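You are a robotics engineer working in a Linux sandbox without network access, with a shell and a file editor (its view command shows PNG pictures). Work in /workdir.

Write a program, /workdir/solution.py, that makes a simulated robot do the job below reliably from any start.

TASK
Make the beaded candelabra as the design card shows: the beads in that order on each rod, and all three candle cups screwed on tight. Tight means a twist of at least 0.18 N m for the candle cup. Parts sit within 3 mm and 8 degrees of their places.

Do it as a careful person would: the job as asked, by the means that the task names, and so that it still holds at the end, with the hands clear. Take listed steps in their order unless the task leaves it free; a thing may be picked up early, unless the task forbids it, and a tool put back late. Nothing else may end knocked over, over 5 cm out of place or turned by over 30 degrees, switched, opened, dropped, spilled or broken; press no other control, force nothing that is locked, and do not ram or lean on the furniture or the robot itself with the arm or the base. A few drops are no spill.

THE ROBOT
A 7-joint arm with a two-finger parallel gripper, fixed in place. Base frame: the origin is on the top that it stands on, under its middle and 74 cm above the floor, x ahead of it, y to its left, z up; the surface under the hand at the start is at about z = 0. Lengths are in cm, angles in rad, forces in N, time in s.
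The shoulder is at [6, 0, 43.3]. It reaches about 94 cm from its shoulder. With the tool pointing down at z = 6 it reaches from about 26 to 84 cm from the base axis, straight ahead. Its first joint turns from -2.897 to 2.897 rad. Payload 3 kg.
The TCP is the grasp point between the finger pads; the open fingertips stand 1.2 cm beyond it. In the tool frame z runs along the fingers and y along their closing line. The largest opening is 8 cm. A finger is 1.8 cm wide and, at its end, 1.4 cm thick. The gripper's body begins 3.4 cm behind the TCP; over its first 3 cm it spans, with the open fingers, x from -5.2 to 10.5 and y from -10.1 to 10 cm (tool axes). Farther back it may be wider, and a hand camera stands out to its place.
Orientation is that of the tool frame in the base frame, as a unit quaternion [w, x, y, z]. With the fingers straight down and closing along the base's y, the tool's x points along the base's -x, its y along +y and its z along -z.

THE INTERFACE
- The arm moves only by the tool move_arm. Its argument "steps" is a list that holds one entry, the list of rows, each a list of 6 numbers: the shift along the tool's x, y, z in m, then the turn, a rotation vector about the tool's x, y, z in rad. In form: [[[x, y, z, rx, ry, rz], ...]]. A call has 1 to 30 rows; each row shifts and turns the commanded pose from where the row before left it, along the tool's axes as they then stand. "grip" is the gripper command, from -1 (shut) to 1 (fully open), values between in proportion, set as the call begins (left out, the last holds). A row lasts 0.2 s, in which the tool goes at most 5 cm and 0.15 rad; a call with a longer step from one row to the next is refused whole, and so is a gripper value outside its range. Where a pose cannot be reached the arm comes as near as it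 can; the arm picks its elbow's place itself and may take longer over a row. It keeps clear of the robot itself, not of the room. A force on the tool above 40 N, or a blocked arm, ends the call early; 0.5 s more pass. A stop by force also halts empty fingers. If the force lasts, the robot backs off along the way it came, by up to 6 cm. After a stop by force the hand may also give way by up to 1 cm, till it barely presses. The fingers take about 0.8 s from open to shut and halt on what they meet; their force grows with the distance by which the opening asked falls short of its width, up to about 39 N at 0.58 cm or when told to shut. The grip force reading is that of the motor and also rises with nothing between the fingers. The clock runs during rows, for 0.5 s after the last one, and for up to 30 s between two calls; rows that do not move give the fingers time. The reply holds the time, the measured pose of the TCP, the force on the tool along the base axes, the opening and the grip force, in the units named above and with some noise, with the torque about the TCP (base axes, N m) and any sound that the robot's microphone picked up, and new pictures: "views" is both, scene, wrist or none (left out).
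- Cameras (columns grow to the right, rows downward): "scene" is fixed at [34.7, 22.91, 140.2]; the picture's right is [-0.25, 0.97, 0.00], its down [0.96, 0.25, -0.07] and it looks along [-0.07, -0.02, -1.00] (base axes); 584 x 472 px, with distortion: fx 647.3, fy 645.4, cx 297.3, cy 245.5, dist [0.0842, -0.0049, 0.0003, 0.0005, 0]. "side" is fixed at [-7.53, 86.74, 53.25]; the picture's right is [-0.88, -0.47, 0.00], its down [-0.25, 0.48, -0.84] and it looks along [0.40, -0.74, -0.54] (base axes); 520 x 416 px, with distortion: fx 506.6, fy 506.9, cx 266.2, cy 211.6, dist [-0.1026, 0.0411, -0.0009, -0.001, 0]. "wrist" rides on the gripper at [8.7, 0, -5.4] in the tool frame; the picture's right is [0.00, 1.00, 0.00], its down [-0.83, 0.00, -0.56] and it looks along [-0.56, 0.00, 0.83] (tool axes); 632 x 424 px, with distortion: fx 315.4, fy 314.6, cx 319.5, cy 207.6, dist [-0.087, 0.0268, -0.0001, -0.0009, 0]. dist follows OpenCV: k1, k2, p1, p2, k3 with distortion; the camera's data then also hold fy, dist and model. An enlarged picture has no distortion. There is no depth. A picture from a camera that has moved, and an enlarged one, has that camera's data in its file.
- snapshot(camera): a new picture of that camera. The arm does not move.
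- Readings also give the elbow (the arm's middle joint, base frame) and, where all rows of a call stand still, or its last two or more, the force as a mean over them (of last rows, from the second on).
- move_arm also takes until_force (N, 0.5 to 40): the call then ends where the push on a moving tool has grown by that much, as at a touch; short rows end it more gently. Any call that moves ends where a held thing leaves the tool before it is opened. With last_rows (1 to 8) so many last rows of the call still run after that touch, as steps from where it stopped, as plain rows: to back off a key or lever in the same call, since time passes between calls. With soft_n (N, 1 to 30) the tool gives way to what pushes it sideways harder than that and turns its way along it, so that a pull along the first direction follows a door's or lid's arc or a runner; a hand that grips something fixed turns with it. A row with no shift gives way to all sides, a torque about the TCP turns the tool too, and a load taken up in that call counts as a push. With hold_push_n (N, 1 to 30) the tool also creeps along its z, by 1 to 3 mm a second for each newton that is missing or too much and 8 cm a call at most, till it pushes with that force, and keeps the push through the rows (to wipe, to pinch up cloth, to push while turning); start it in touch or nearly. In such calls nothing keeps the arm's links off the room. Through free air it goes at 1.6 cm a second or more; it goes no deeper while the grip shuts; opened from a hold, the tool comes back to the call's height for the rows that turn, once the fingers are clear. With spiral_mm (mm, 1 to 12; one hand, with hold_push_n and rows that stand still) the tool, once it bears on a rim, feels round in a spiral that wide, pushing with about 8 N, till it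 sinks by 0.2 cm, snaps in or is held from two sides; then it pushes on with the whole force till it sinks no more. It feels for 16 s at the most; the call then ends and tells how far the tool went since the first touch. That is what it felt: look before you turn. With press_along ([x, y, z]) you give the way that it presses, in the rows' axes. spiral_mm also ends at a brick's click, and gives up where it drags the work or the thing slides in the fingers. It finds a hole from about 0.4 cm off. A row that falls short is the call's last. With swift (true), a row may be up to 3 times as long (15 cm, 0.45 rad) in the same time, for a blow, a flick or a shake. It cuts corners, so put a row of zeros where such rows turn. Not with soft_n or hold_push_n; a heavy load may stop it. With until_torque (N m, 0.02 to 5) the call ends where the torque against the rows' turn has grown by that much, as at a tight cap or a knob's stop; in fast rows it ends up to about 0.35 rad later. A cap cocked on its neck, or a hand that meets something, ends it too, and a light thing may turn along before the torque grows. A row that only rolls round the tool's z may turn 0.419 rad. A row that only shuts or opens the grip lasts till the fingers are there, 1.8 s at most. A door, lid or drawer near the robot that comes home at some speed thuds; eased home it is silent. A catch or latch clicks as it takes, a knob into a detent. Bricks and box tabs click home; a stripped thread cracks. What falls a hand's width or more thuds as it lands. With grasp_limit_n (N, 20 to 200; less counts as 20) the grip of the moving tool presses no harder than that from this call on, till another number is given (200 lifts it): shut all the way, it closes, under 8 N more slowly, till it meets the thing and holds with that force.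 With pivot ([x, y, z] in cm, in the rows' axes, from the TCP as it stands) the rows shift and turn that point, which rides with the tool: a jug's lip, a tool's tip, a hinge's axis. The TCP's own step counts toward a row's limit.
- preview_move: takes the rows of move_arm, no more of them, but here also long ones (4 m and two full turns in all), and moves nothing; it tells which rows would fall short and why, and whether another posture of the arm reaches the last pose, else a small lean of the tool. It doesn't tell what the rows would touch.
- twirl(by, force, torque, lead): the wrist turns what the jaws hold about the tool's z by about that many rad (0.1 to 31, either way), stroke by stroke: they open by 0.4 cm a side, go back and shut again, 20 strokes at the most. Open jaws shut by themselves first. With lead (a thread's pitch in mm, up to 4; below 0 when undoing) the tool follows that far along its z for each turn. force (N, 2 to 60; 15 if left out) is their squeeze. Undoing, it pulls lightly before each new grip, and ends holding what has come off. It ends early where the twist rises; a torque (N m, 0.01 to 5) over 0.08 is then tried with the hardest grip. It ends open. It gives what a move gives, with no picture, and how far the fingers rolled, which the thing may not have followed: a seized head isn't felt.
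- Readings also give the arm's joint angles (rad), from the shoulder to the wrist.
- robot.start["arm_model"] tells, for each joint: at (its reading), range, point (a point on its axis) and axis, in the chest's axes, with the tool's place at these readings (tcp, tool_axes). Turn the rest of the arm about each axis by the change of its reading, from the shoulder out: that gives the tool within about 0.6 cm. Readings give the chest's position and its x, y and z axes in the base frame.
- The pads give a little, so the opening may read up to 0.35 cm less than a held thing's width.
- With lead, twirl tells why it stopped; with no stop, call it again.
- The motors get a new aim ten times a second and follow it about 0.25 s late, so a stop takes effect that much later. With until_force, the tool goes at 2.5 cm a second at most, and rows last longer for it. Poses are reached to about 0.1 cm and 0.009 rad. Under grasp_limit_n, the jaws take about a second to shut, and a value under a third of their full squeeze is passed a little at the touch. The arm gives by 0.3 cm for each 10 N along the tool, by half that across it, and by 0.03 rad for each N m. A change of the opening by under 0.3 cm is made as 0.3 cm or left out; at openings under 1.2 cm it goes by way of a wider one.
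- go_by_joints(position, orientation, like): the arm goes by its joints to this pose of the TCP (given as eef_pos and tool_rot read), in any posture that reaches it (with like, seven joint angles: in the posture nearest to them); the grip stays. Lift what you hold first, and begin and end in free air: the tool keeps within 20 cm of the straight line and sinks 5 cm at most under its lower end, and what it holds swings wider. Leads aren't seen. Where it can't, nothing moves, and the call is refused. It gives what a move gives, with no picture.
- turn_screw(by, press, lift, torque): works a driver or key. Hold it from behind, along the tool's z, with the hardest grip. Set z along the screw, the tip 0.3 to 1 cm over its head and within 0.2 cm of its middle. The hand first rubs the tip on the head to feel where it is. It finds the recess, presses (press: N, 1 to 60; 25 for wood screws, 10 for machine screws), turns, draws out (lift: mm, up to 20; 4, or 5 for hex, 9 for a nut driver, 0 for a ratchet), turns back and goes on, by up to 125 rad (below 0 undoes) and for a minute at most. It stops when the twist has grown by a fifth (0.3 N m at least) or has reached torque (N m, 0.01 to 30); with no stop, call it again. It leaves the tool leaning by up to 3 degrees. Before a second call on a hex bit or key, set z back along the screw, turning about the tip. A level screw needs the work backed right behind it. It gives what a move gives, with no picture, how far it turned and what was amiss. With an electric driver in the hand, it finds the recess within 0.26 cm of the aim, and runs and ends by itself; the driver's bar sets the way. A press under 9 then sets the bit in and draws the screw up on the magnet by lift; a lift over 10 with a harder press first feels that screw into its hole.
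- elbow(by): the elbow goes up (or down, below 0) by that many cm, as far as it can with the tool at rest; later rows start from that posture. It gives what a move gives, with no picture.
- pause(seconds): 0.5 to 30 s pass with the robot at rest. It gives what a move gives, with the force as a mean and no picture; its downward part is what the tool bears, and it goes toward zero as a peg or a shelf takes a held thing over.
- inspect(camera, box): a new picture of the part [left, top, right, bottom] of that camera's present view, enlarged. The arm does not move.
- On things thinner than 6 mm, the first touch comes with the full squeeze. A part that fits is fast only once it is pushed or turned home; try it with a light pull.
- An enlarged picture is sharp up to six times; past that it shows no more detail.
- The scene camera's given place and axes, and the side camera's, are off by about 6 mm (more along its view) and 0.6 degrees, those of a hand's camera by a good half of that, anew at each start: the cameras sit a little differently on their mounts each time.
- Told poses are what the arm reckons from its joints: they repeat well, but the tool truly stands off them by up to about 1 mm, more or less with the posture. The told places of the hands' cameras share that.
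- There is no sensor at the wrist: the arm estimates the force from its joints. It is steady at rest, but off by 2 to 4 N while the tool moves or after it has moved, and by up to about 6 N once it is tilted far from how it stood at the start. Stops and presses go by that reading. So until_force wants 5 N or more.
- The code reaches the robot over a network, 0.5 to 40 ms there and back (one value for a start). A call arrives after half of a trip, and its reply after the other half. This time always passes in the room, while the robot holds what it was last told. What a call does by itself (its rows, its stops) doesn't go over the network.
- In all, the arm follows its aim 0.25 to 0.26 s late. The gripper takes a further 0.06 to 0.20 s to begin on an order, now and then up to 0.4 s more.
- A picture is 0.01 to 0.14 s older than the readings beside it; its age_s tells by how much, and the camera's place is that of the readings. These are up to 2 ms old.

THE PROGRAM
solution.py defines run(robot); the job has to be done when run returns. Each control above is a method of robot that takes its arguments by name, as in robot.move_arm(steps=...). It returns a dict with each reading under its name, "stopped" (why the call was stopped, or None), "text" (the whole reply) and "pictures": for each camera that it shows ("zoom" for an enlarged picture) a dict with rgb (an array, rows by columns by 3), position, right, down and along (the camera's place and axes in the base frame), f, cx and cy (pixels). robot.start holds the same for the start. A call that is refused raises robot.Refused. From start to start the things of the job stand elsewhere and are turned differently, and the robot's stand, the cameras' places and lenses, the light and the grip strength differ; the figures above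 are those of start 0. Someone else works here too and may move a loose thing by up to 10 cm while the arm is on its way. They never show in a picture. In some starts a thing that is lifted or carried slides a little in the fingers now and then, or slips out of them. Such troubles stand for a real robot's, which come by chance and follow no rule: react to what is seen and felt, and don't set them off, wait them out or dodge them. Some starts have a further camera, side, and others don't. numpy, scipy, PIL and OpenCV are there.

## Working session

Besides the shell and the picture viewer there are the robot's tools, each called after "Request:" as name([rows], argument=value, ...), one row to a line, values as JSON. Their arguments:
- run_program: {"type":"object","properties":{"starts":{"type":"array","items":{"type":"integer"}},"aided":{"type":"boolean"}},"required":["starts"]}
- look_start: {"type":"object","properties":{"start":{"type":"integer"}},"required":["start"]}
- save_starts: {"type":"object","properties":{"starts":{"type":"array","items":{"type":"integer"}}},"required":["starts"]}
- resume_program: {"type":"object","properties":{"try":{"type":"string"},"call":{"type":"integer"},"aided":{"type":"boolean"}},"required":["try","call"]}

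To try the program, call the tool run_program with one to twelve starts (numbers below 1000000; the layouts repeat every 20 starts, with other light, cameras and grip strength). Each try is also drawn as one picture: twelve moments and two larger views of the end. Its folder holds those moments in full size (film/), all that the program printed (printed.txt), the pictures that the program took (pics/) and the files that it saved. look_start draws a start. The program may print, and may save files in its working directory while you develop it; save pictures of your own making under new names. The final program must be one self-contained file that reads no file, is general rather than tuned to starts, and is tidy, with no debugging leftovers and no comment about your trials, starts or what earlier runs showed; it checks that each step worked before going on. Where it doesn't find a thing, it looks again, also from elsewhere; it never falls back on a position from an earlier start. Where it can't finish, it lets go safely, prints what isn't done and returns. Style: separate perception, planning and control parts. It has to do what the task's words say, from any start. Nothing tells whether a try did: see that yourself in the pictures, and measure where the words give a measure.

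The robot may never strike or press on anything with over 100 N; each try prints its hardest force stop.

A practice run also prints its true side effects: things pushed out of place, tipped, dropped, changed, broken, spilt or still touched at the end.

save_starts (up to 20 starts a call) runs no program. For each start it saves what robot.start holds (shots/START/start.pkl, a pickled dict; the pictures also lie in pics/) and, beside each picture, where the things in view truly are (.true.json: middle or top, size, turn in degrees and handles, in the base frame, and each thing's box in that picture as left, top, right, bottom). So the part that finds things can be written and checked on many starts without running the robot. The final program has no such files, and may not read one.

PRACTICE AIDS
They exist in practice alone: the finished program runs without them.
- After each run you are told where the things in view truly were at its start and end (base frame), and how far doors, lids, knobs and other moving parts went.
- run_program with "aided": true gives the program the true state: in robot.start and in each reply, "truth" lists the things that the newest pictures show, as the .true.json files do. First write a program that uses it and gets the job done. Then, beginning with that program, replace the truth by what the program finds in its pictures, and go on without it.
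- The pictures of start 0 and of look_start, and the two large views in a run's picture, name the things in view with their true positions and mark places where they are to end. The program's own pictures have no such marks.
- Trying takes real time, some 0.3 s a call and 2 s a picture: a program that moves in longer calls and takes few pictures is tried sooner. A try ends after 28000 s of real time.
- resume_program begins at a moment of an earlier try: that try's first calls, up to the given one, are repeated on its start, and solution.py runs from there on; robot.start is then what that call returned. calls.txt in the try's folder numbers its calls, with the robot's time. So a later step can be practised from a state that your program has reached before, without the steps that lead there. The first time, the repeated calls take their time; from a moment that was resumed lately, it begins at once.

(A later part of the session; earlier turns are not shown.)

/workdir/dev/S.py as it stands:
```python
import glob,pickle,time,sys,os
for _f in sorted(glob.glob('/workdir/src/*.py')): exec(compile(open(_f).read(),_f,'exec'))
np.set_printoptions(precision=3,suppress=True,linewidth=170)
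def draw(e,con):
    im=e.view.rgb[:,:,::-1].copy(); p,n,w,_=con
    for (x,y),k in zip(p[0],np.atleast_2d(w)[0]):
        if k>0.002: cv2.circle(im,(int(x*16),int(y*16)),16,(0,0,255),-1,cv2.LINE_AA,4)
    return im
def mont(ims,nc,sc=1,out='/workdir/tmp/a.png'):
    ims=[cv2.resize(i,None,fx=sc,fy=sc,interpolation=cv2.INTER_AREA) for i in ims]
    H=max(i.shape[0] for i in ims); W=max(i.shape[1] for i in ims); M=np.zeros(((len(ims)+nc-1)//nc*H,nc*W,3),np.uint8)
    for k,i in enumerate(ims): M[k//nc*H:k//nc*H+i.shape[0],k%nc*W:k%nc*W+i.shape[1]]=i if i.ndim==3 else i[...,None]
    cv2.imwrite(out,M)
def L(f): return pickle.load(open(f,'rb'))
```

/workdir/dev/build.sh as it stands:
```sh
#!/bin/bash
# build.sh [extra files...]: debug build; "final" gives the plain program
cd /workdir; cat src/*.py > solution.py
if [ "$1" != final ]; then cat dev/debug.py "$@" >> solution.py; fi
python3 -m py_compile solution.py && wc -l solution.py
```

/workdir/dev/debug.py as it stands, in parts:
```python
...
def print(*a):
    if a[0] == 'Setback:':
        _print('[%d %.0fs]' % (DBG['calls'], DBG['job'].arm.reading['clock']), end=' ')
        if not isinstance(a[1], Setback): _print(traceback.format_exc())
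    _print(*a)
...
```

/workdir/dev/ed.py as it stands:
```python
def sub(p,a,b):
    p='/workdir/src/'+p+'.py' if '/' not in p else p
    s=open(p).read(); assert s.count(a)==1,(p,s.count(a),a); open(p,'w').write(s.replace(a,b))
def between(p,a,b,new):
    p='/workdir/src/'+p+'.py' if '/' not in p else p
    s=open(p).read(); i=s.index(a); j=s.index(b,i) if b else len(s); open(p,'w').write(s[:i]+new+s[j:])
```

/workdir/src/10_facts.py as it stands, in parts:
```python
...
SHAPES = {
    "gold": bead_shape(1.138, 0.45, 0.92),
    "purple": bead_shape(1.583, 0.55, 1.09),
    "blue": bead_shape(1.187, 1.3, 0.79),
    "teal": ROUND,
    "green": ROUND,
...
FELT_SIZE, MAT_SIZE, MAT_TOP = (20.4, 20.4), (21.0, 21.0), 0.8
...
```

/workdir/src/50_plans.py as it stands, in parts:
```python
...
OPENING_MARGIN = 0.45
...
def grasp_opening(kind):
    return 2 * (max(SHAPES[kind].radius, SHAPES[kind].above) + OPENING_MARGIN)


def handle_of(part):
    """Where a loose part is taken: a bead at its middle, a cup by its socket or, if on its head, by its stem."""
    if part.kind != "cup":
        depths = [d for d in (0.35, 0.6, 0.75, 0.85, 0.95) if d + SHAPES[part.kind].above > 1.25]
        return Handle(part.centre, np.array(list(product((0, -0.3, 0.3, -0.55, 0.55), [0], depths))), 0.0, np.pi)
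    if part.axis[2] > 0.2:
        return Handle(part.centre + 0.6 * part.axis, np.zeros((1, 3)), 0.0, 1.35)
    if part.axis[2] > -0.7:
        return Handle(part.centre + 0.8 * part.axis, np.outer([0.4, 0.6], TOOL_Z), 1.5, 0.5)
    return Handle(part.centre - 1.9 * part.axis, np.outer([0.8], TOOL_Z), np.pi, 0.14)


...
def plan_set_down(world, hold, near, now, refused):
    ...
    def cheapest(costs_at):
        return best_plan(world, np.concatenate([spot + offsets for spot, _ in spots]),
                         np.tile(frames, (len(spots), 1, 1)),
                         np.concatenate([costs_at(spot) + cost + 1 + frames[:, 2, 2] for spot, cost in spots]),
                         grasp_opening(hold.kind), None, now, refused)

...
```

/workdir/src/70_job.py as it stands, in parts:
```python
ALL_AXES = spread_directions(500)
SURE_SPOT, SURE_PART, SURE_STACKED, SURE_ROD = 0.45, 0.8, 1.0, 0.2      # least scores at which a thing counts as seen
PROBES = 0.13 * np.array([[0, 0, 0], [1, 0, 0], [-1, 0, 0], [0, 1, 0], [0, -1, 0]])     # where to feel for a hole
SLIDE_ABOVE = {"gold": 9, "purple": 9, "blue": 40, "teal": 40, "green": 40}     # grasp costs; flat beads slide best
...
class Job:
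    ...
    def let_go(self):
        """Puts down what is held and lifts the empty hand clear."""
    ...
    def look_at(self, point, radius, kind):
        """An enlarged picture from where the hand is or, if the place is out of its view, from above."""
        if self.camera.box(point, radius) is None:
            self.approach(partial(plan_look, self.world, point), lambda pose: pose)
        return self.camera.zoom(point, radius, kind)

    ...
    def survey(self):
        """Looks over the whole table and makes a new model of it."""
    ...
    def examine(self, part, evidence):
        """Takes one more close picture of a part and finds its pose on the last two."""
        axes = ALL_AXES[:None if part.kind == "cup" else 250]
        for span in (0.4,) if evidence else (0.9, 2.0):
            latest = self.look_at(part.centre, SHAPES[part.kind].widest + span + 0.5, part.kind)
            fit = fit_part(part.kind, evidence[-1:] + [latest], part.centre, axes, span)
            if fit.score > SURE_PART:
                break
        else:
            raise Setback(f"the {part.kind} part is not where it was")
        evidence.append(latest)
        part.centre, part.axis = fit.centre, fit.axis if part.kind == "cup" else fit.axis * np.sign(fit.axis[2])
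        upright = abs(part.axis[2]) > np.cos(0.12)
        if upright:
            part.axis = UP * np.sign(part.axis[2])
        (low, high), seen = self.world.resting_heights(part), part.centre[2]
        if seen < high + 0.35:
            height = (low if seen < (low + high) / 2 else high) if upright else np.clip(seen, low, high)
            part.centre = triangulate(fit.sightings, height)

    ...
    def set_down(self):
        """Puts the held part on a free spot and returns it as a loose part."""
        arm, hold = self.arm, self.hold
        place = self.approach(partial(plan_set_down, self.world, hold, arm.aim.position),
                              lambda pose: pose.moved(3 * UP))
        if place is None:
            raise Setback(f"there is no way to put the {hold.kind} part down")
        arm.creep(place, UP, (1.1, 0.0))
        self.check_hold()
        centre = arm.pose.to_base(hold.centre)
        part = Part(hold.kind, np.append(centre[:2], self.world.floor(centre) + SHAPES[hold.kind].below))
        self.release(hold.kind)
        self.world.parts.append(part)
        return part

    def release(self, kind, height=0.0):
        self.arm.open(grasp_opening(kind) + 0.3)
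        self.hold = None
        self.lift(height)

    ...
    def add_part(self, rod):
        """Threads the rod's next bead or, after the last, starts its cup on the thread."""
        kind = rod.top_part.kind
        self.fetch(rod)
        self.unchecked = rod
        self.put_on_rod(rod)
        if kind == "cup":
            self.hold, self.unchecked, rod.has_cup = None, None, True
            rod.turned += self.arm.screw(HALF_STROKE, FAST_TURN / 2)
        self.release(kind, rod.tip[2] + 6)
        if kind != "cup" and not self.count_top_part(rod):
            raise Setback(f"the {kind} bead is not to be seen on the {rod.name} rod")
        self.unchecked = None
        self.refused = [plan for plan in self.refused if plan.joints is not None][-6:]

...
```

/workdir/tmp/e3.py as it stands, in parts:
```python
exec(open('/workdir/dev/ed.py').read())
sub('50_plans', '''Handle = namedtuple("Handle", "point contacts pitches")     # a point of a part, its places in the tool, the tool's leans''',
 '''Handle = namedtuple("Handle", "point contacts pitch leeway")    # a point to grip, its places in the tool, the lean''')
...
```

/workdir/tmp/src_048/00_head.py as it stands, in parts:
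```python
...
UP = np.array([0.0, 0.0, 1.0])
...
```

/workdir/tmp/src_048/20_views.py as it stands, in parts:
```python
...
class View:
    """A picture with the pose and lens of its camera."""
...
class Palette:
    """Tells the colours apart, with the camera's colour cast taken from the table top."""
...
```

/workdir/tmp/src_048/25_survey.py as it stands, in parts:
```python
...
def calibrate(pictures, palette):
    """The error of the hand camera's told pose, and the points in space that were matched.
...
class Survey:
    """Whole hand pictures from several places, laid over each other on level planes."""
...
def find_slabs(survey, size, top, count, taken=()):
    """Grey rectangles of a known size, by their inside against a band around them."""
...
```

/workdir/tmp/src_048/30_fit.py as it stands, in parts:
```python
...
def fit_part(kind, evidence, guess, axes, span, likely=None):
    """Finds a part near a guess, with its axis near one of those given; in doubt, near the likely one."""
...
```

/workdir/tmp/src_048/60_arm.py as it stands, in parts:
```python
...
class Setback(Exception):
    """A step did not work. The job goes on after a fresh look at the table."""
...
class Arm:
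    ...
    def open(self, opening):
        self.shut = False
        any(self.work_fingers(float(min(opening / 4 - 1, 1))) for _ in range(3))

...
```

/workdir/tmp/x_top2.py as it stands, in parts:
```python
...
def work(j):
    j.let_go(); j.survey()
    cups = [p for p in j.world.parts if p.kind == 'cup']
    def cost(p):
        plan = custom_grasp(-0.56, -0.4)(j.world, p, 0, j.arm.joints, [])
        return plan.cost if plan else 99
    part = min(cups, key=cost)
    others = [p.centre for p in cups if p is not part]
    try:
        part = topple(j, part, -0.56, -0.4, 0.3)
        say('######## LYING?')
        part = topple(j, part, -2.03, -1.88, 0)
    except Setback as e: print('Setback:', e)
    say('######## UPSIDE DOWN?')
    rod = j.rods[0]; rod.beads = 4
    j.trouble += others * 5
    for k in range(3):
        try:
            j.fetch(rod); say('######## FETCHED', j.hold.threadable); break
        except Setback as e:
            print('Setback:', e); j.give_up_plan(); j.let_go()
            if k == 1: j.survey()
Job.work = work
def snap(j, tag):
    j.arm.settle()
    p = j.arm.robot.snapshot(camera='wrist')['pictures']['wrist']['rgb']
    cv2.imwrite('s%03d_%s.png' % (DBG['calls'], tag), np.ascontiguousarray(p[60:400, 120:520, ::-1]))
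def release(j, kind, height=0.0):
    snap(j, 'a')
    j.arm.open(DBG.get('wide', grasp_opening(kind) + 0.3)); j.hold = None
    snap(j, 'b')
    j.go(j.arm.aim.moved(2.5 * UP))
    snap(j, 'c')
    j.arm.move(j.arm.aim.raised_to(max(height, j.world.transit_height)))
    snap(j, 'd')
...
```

```bash
cd /workdir && cat > tmp/e4.py <<'EOF'
exec(open('/workdir/dev/ed.py').read())
sub('70_job', '''PROBES = 0.13''', '''CLEAR_CUP = 2.0         # a cup that scores less may lie otherwise than it seems
FIRST_LOOKS = ((0.9, 0.0), (2.0, 0.0), (2.0, 0.7))      # how widely to search, and how much lower: a cup may topple
PROBES = 0.13''')
between('70_job', '''        axes = ALL_AXES[:None if part.kind == "cup" else 250]''', '''        evidence.append(latest)''', '''        is_cup, found = part.kind == "cup", []
        axes, clear = (ALL_AXES, CLEAR_CUP) if is_cup else (ALL_AXES[:250], SURE_PART)
        for span, lower in [(0.4, 0.0)] if evidence else FIRST_LOOKS[:2 + is_cup]:
            latest = self.look_at(part.centre, SHAPES[part.kind].widest + span + 0.5, part.kind)
            found.append((fit_part(part.kind, evidence[-1:] + [latest], part.centre - lower * UP, axes, span), latest))
            if found[-1][0].score > clear:
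                break
        fit, latest = max(found, key=lambda pair: pair[0].score)
        if fit.score <= SURE_PART:
            raise Setback(f"the {part.kind} part is not where it was")
''')
sub('70_job', '''fit.axis if part.kind == "cup" else fit.axis * np.sign''', '''fit.axis if is_cup else fit.axis * np.sign''')
sub('50_plans', '''def handle_of(part):''', '''def clear_opening(kind):
    """A gap that a part cannot catch on, however it settles."""
    return 2 * (max(SHAPES[kind].widest, SHAPES[kind].above) + OPENING_MARGIN)


def handle_of(part):''')
sub('50_plans', "                         grasp_opening(hold.kind), None, now, refused)", "                         clear_opening(hold.kind), None, now, refused)")
sub('70_job', "        self.release(hold.kind)\n", "        self.release(clear_opening(hold.kind))\n")
sub('70_job', '''    def release(self, kind, height=0.0):
        self.arm.open(grasp_opening(kind) + 0.3)''', '''    def release(self, opening, height=0.0):
        self.arm.open(opening + 0.3)''')
sub('70_job', "self.release(kind, rod.tip[2] + 6)", "self.release(grasp_opening(kind), rod.tip[2] + 6)")
EOF
python3 tmp/e4.py; awk 'length>120' src/*.py; grep -n 'release(' src/*.py
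python3 - <<'EOF'
s=open('/workdir/tmp/x_top2.py').read()
s=s[:s.index("def snap(j, tag)")]
s=s.replace("    rod = j.rods[0]; rod.beads = 4\n","    j.let_go(); j.survey(); rod = j.rods[0]; rod.beads = 4\n")
s=s.replace("if k == 1: j.survey()","if k < 2: j.survey()")
open('/workdir/tmp/x_top3.py','w').write(s)
EOF
bash dev/build.sh tmp/x_top3.py
```

```text
src/70_job.py:377:        self.release(clear_opening(hold.kind))
src/70_job.py:381:    def release(self, opening, height=0.0):
src/70_job.py:475:        self.release(grasp_opening(kind), rod.tip[2] + 6)
2321 solution.py
```

Request:
resume_program(try="048_start53007", call=1)

```text
start 53007: the program ran to its end; ended at 448 s after 416 calls; force stops 0; side effects: none; picture: runs/053_start53007/film.png
truly, at the start (base frame, cm): candelabra base middle [33.7, 16.3, 7.5], turned -167.0 degrees; spacer bead middle [35.2, 42.9, 1.3], turned 32.0 degrees; round bead middle [26.5, 43.6, 2.1], turned 130.0 degrees; barrel bead middle [34.8, 48.1, 2.1], turned -1.0 degrees; spacer bead middle [41.6, 32.3, 1.3], turned -165.0 degrees; spacer bead middle [35.9, -4.1, 1.3], turned 15.0 degrees; round bead middle [28.0, -27.5, 1.5], turned 10.0 degrees; barrel bead middle [42.7, -8.0, 2.1], turned -145.0 degrees; spacer bead middle [37.6, -11.1, 1.3], turned -110.0 degrees; spacer bead middle [21.8, -17.7, 0.5], turned 70.0 degrees; round bead middle [17.9, 48.8, 1.3], turned -102.0 degrees; disc bead middle [26.6, -5.5, 1.4], turned -95.0 degrees; barrel bead middle [29.2, 32.3, 2.1], turned -78.0 degrees; disc bead middle [33.0, -16.6, 1.4], turned -110.0 degrees; round bead middle [24.3, 36.8, 2.1], turned 127.0 degrees; spacer bead middle [26.8, -15.0, 1.3], turned -45.0 degrees
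truly, at the end (base frame, cm): candelabra base middle [33.7, 16.3, 7.5], turned -167.0 degrees; spacer bead middle [35.2, 42.9, 1.3], turned 32.0 degrees; round bead middle [26.5, 43.6, 2.1], turned 130.0 degrees; barrel bead middle [34.8, 48.1, 2.1], turned -1.0 degrees; spacer bead middle [41.6, 32.3, 1.3], turned -165.0 degrees; spacer bead middle [35.7, -3.7, 1.3], turned 16.0 degrees; round bead middle [28.0, -27.5, 1.5], turned 10.0 degrees; barrel bead middle [42.6, -7.5, 2.1], turned -144.0 degrees; spacer bead middle [37.5, -10.7, 1.3], turned -109.0 degrees; spacer bead middle [21.8, -17.7, 0.5], turned 70.0 degrees; round bead middle [17.9, 48.8, 1.3], turned -102.0 degrees; disc bead middle [26.4, -5.2, 1.4], turned -94.0 degrees; barrel bead middle [29.2, 32.3, 2.1], turned -78.0 degrees; disc bead middle [33.0, -16.2, 1.4], turned -109.0 degrees; round bead middle [24.3, 36.8, 2.1], turned 127.0 degrees; spacer bead middle [26.8, -14.7, 1.3], turned -44.0 degrees
ETCHED True
[403 426s] plan_set_down [ 39.94 -21.08   3.69] yaw -150 pitch 21 roll -0 cost 1.1 q [-1.4  0.2  0.9  2.7  1.   0.3  1.1] 0.0s
[411 442s] creep False left [-0.01  0.05  0.06] of 0.00 F [-0.6, 0.5, 1.7] tilt 0.005
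Not done: the cup of the first outer rod is not on; the middle rod lacks the beads gold, green, purple, blue, purple, green, gold; the cup of the middle rod is not on; the second outer rod lacks the beads gold, teal, blue, gold; the cup of the second outer rod is not on
                                                                                                                                                                                                                                                                                                                                                                                                                                                                                                                                                                                                                                                                                                                                                                                                                                                                                                                                                                                                                                                                                                                                                                                                                                                                                                                                                                                                                                                                                                                                                                                                                                                                                                                                                                                                                                                                                                                                                                                                                                                                                END
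```

```bash
cd /workdir && cp tmp/solution_048.py solution.py; cut -c1-170 runs/053_start53007/printed.txt | head -130;  grep -o 'cup([-0-9,]*)[0-9.]*' runs/053_start53007/printed.txt | tr '\n' ' '
```

```text
[76 57s] base [33.65 16.27] 12.5 sc 0.89 mount [ 0.04 -0.04 -0.16  0.   -0.   -0.  ] purple(26,-6)0.98 gold(38,-11)0.98 gold(42,32)0.97 green(24,37)0.96 teal(26,44)0.96 g
[83 69s] d002 fit cup n1 c [ 40.42 -17.06   3.24] d [-0.08  0.19  0.14] ax [ 0.01 -0.01  1.  ] sc 3.12 0.5s
[88 77s] d003 fit cup n2 c [ 40.38 -17.     3.18] d [ 0.06 -0.02  0.07] ax [ 0.01 -0.01  1.  ] sc 3.12 0.5s
[91 82s] creep True left [0.01 0.01 0.01] of 0.00 F [0.2, 0.7, 0.7] tilt 0.005
[97 88s] d004 fit cup n1 c [ 40.28 -17.02  18.49] d [ 0.02 -0.1   0.02] ax [0.   0.01 1.  ] sc 1.13 0.3s
[97 88s] hold [0.22 0.07 0.54] [-0.43 -0.01 -0.9 ] was [0.25 0.   0.56] [-0.42  0.   -0.91] gap 2.51
[97 88s] plan_set_down [ 40.53 -21.22   3.28] yaw -15 pitch 55 roll 0 cost 24.7 q [-0.4  0.6 -0.1  2.  -0.1  1.5 -0.1] 0.0s
[104 102s] DROP [ 40.02 -20.98   5.29] [ 0.96 -0.26 -0.13]
[107 106s] ######## LYING?
[108 108s] plan_look [ 40.02 -20.98  20.1 ] yaw -0 pitch 0 roll 0 cost 0.2 q [-0.4  0.1 -0.1  2.7  0.   0.3 -0.6] 0.0s
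[114 113s] d005 fit cup n1 c [ 40.58 -21.32   3.06] d [ 0.57 -0.34 -0.04] ax [ 0.89 -0.25 -0.38] sc 1.94 0.5s
[116 114s] d006 fit cup n1 c [ 40.61 -21.33   2.98] d [ 0.59 -0.35 -0.12] ax [ 0.89 -0.25 -0.38] sc 1.83 1.7s
[118 117s] d007 fit cup n1 c [ 40.74 -21.32   2.54] d [ 0.72 -0.34  0.14] ax [ 0.89 -0.25 -0.39] sc 2.29 1.6s
[123 126s] d008 fit cup n2 c [ 40.76 -21.29   2.5 ] d [-0.03  0.04  0.08] ax [ 0.89 -0.25 -0.39] sc 2.56 0.5s
[126 130s] creep True left [ 0.    0.03 -0.04] of 0.00 F [0.6, 0.7, 0.4] tilt 0.002
[132 137s] d009 fit cup n1 c [ 40.67 -21.24  18.99] d [-0.05  0.01 -0.04] ax [ 0.89 -0.25 -0.39] sc 3.07 0.3s
[132 137s] hold [ 0.8  -0.02  0.06] [-0.92  0.    0.39] was [0.74 0.   0.05] [-0.92  0.    0.39] gap 2.48
[132 137s] plan_set_down [ 40.63 -20.98   2.38] yaw -0 pitch 42 roll 0 cost 1.2 q [-0.4  0.4 -0.   2.2 -0.3  1.2 -0.2] 0.0s
[138 149s] creep True left [ 0.02  0.01 -0.03] of 0.00 F [0.4, -0.6, -0.6] tilt 0.004
[141 153s] ######## UPSIDE DOWN?
[218 209s] base [33.66 16.27] 12.5 sc 0.89 mount [ 0.06 -0.03 -0.16  0.   -0.   -0.  ] purple(26,-5)0.98 gold(38,-11)0.98 gold(27,-15)0.98 gold(42,32)0.97 green(24,37)0.9
[218 209s] ==== fetch cup first outer
[218 209s] onward [1.7 1.6 1.7 1.7 1.9 2.3 2. ]
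[219 217s] plan_grasp [ 41.  -21.    3.7] yaw -80 pitch 0 roll 0 cost 0.5 q [-0.6  0.1  0.1  2.7 -0.   0.3  0.9] 0.0s
[228 228s] d011 fit cup n1 c [ 40.72 -20.74   2.26] d [-0.28  0.26 -0.84] ax [-0.    0.02 -1.  ] sc 2.21 0.5s
[228 228s] plan_grasp [ 40.72 -20.74   4.96] yaw -85 pitch 0 roll 0 cost 16.6 q [-0.6  0.1  0.1  2.7 -0.   0.3  1. ] 0.0s
[229 229s] plan_grasp [ 40.72 -20.74   4.96] yaw -80 pitch 0 roll 0 cost 16.6 q [-0.6  0.1  0.1  2.7 -0.   0.3  0.9] 0.0s
[233 234s] d012 fit cup n2 c [ 40.73 -20.87   1.94] d [ 0.01 -0.12 -0.32] ax [ 0.    0.01 -1.  ] sc 2.65 0.5s
[233 234s] plan_grasp [ 40.74 -20.88   4.61] yaw -80 pitch 0 roll 0 cost 16.7 q [-0.6  0.1  0.1  2.7 -0.   0.3  0.9] 0.0s
[236 239s] creep True left [ 0.   -0.05 -0.07] of 0.00 F [-0.6, 1.3, -0.1] tilt 0.000
[240 245s] plan_set_down [ 41.89 -22.09   3.96] yaw -30 pitch 55 roll 0 cost 29.0 q [-0.6  0.6  0.1  1.9 -0.   1.6  0. ] 0.0s
[246 257s] creep True left [-0.01  0.01 -0.05] of 0.00 F [0.6, 0.7, 0.3] tilt 0.003
[250 262s] plan_grasp [ 39.99 -20.98   3.7 ] yaw -80 pitch 0 roll 0 cost 0.4 q [-0.5  0.1 -0.1  2.7  0.   0.3  0.8] 0.0s
[256 267s] d013 fit cup n1 c [ 40.97 -20.78   3.05] d [ 0.98  0.2  -0.05] ax [ 0.51 -0.46  0.73] sc 0.43 0.5s
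[258 268s] d014 fit cup n1 c [ 40.7  -21.13   2.92] d [ 0.71 -0.15 -0.18] ax [ 0.76 -0.2   0.62] sc 0.39 1.7s
[260 271s] d015 fit cup n1 c [ 40.73 -21.21   2.69] d [ 0.74 -0.23  0.29] ax [ 0.64 -0.3   0.7 ] sc 0.45 1.7s
[260 271s] Setback: the cup part is not where it was
[337 329s] base [33.65 16.27] 12.6 sc 0.89 mount [ 0.05 -0.05 -0.15 -0.   -0.   -0.  ] gold(38,-11)0.98 purple(26,-5)0.98 gold(27,-15)0.98 green(24,37)0.97 gold(42,32)0.9
[337 329s] ==== fetch cup first outer
[337 329s] onward [1.7 1.6 1.7 1.7 1.9 2.4 2. ]
[338 338s] plan_grasp [ 40.5  -21.25   3.7 ] yaw -120 pitch 0 roll 0 cost 0.7 q [-0.6  0.1  0.   2.7 -0.   0.3  1.5] 0.0s
[348 350s] d017 fit cup n1 c [ 40.   -20.87   2.72] d [-0.5   0.38 -0.38] ax [-0.8   0.46 -0.39] sc 2.10 0.5s
[348 350s] plan_grasp [ 39.14 -20.46   2.67] yaw -32 pitch -20 roll -5 cost 15.1 q [ 0.2  0.3 -0.5  2.5  2.3 -0.1 -2. ] 0.0s
[349 351s] plan_grasp [ 39.14 -20.46   2.67] yaw -32 pitch -20 roll -5 cost 16.6 q [ 0.2  0.3 -0.5  2.5  2.3 -0.1 -2. ] 0.0s
[358 365s] d018 fit cup n2 c [ 39.97 -20.95   2.42] d [ 0.04  0.02 -0.  ] ax [-0.8   0.45 -0.39] sc 2.83 0.5s
[358 365s] plan_grasp [ 39.18 -20.45   2.66] yaw -31 pitch -20 roll -5 cost 14.9 q [ 0.2  0.3 -0.5  2.5  2.3 -0.1 -2. ] 0.0s
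[361 370s] creep True left [ 0.01 -0.01  0.09] of 0.00 F [0.1, -0.3, -0.3] tilt 0.002
[367 376s] d019 fit cup n1 c [ 40.03 -20.94  18.78] d [-0.01 -0.01  0.03] ax [-0.81  0.45 -0.39] sc 2.56 0.3s
[367 376s] hold [-0.78 -0.02  0.67] [ 1.   -0.    0.05] was [-0.76  0.    0.63] [1.   0.   0.06] gap 2.44
[367 376s] plan_set_down [ 40.1  -21.03   4.11] yaw -30 pitch 55 roll 0 cost 1.0 q [-0.5  0.6 -0.1  2.   0.   1.5 -0. ] 0.0s
[375 391s] creep True left [-0.05  0.04  0.01] of 0.00 F [0.0, 0.2, 2.7] tilt 0.001
[379 397s] plan_grasp [ 39.95 -20.96   3.7 ] yaw -120 pitch 0 roll 0 cost 0.6 q [-0.6  0.1  0.   2.7 -0.   0.3  1.5] 0.0s
[386 403s] d020 fit cup n1 c [ 39.8  -21.39   3.17] d [-0.15 -0.43  0.07] ax [-0.58  0.18  0.8 ] sc 3.10 0.5s
[386 403s] plan_grasp [ 39.43 -21.32   3.55] yaw -1 pitch -15 roll -12 cost 3.1 q [-1.4  0.2  0.6  2.6 -1.8  0.1  1. ] 0.0s
[387 404s] plan_grasp [ 39.43 -21.32   3.55] yaw -1 pitch -15 roll -12 cost 4.6 q [-1.4  0.2  0.6  2.6 -1.8  0.1  1. ] 0.0s
[394 415s] d021 fit cup n2 c [ 39.78 -21.36   3.13] d [-0.    0.06  0.05] ax [-0.59  0.17  0.79] sc 3.13 0.4s
[394 415s] plan_grasp [ 39.43 -21.26   3.59] yaw 4 pitch -14 roll -15 cost 3.5 q [-1.3  0.2  0.6  2.6 -2.   0.1  1.1] 0.0s
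[397 420s] creep True left [ 0.07 -0.01  0.  ] of 0.00 F [-0.8, -0.1, 0.7] tilt 0.003
[403 426s] d022 fit cup n1 c [ 39.77 -21.03  18.63] d [-0.03 -0.04 -0.07] ax [-0.6   0.17  0.78] sc 2.63 0.3s
[403 426s] hold [-0.12 -0.03  0.58] [ 0.36 -0.01 -0.93] was [-0.14  0.    0.55] [ 0.35 -0.   -0.94] gap 2.51
[403 426s] plan_threading [25.26 14.45 12.39] yaw 143 pitch 21 roll -0 cost 2.4 q [ 2.2  0.5 -1.4  2.7 -2.6 -0.3  1. ] 0.0s
[403 426s] ######## FETCHED True
[403 426s] plan_set_down [ 39.94 -21.08   3.69] yaw -150 pitch 21 roll -0 cost 1.1 q [-1.4  0.2  0.9  2.7  1.   0.3  1.1] 0.0s
[411 442s] creep False left [-0.01  0.05  0.06] of 0.00 F [-0.6, 0.5, 1.7] tilt 0.005
Not done: the cup of the first outer rod is not on; the middle rod lacks the beads gold, green, purple, blue, purple, green, gold; the cup of the middle rod is not on; th
                                                                                                                                                                          
cup(40,-17)0.95 cup(41,40)0.91 cup(41,48)0.86 cup(41,40)0.91 cup(41,-21)0.90 cup(41,48)0.86 cup(41,40)0.90 cup(41,48)0.85 cup(40,-21)0.67 
```

```bash
cd /workdir && cat > tmp/t5.py <<'EOF'
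exec(open('/workdir/dev/S.py').read())
for f in sorted(glob.glob('/workdir/runs/053_start53007/d*_survey.pkl')):
    pics=L(f)['pics']; pal=Palette([p['rgb'] for p in pics]); mount,points=calibrate(pics,pal)
    s=Survey([View(p,mount) for p in pics],pal); felts=find_slabs(s,FELT_SIZE,MAT_TOP,2)
    print(f[-15:],[(m.centre,round(np.degrees(m.yaw),1)) for m in felts])
EOF
python3 tmp/t5.py; sed -n 72,85p src/40_arm_model.py
```

```text
d001_survey.pkl [(array([ 33.44 , -14.045]), np.float64(89.6)), (array([33.425, 40.901]), np.float64(90.0))]
d010_survey.pkl [(array([ 33.372, -13.676]), np.float64(90.6)), (array([33.47 , 40.915]), np.float64(89.9))]
d016_survey.pkl [(array([ 33.383, -13.666]), np.float64(90.7)), (array([33.457, 40.903]), np.float64(90.0))]
    points = np.stack(np.meshgrid(*ranges), -1).reshape(-1, 3)
    return points[np.any(np.isclose(points, low)[:, :2], 1) | np.any(np.isclose(points, high), 1)]


def hand_body():
    """Points on the gripper's body, its camera and the last link, in the tool frame."""
    boxes = (((-3.2, -10.2, -10.5), (3.2, 10.2, -3.4)), ((-5.2, -1.7, -9.5), (-3.2, 1.7, -4.2)),
             ((7.0, -1.7, -9.0), (11.6, 1.7, -4.4)), ((3.2, -1.0, -11.5), (8.5, 1.0, -5.5)),
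             ((-4.0, 4.0, -16.0), (4.0, 8.8, -11.0)))
    link = [(4.7 * np.cos(a), 4.7 * np.sin(a), z) for a in np.arange(0, 6.2, 0.4) for z in np.arange(-25.5, -10, 3)]
    return np.concatenate([box_points(low, high, 1.61) for low, high in boxes] + [link])


@lru_cache(None)
```

```bash
cd /workdir && cat dev/mall.sh; time timeout 170 bash dev/mall.sh 4 2>&1 | tail -5 | cut -c1-250; bash dev/build.sh final; mkdir -p tmp/src_054 && cp src/*.py tmp/src_054/; python3 -m pyflakes solution.py 2>&1 | head; awk 'length>120' solution.py; grep -n -i 'pickle\|open(.*[\x27"]\|imwrite\|DBG\|truth\|start [0-9]\|trial' solution.py; sed -n 1,22p solution.py
```

```text
cd /workdir/dev; export OMP_NUM_THREADS=1 OPENBLAS_NUM_THREADS=1
rm -f ../tmp/m_*.txt; echo "$@" | tr ' ' '\n' | xargs -P2 -I{} sh -c 'timeout 280 python3 mock.py {} > ../tmp/m_{}.txt 2>&1'
for l in "$@"; do cat ../tmp/m_$l.txt; done | cut -c1-170 | awk '/===/{delete seen} !/plan_grasp/ || !(seen[substr($0,1,28)]++)'
   put down, tilt 53
The first outer cup is tight at a twist of 0.44 N m.
The second outer cup is tight at a twist of 0.44 N m.
The middle cup is tight at a twist of 0.44 N m.
4 left [] calls 1305 sim 1467 cpu 21 [26.7 26.7 26.7] far 58 swings 185
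2180 solution.py
python3.13: No module named pyflakes
1678:            self.arm.open(self.arm.reading["finger_gap"] + 1)
"""Builds the beaded candelabra: threads the beads on the three rods and screws the cups on.

Lengths are in cm and angles in rad, in the base frame unless a name says otherwise.
The file has four parts: the facts of the job, perception, planning and control.
"""
from collections import namedtuple
from copy import copy
from dataclasses import dataclass, field, replace
from functools import lru_cache, partial
from itertools import product

import cv2
import numpy as np
from scipy.optimize import least_squares
from scipy.spatial.transform import Rotation

UP = np.array([0.0, 0.0, 1.0])


def unit(v):
    v = np.asarray(v, float)
    return v / np.maximum(np.linalg.norm(v, axis=-1, keepdims=True), 1e-9)
real	0m21.628s
user	0m21.300s
sys	0m0.294s
```

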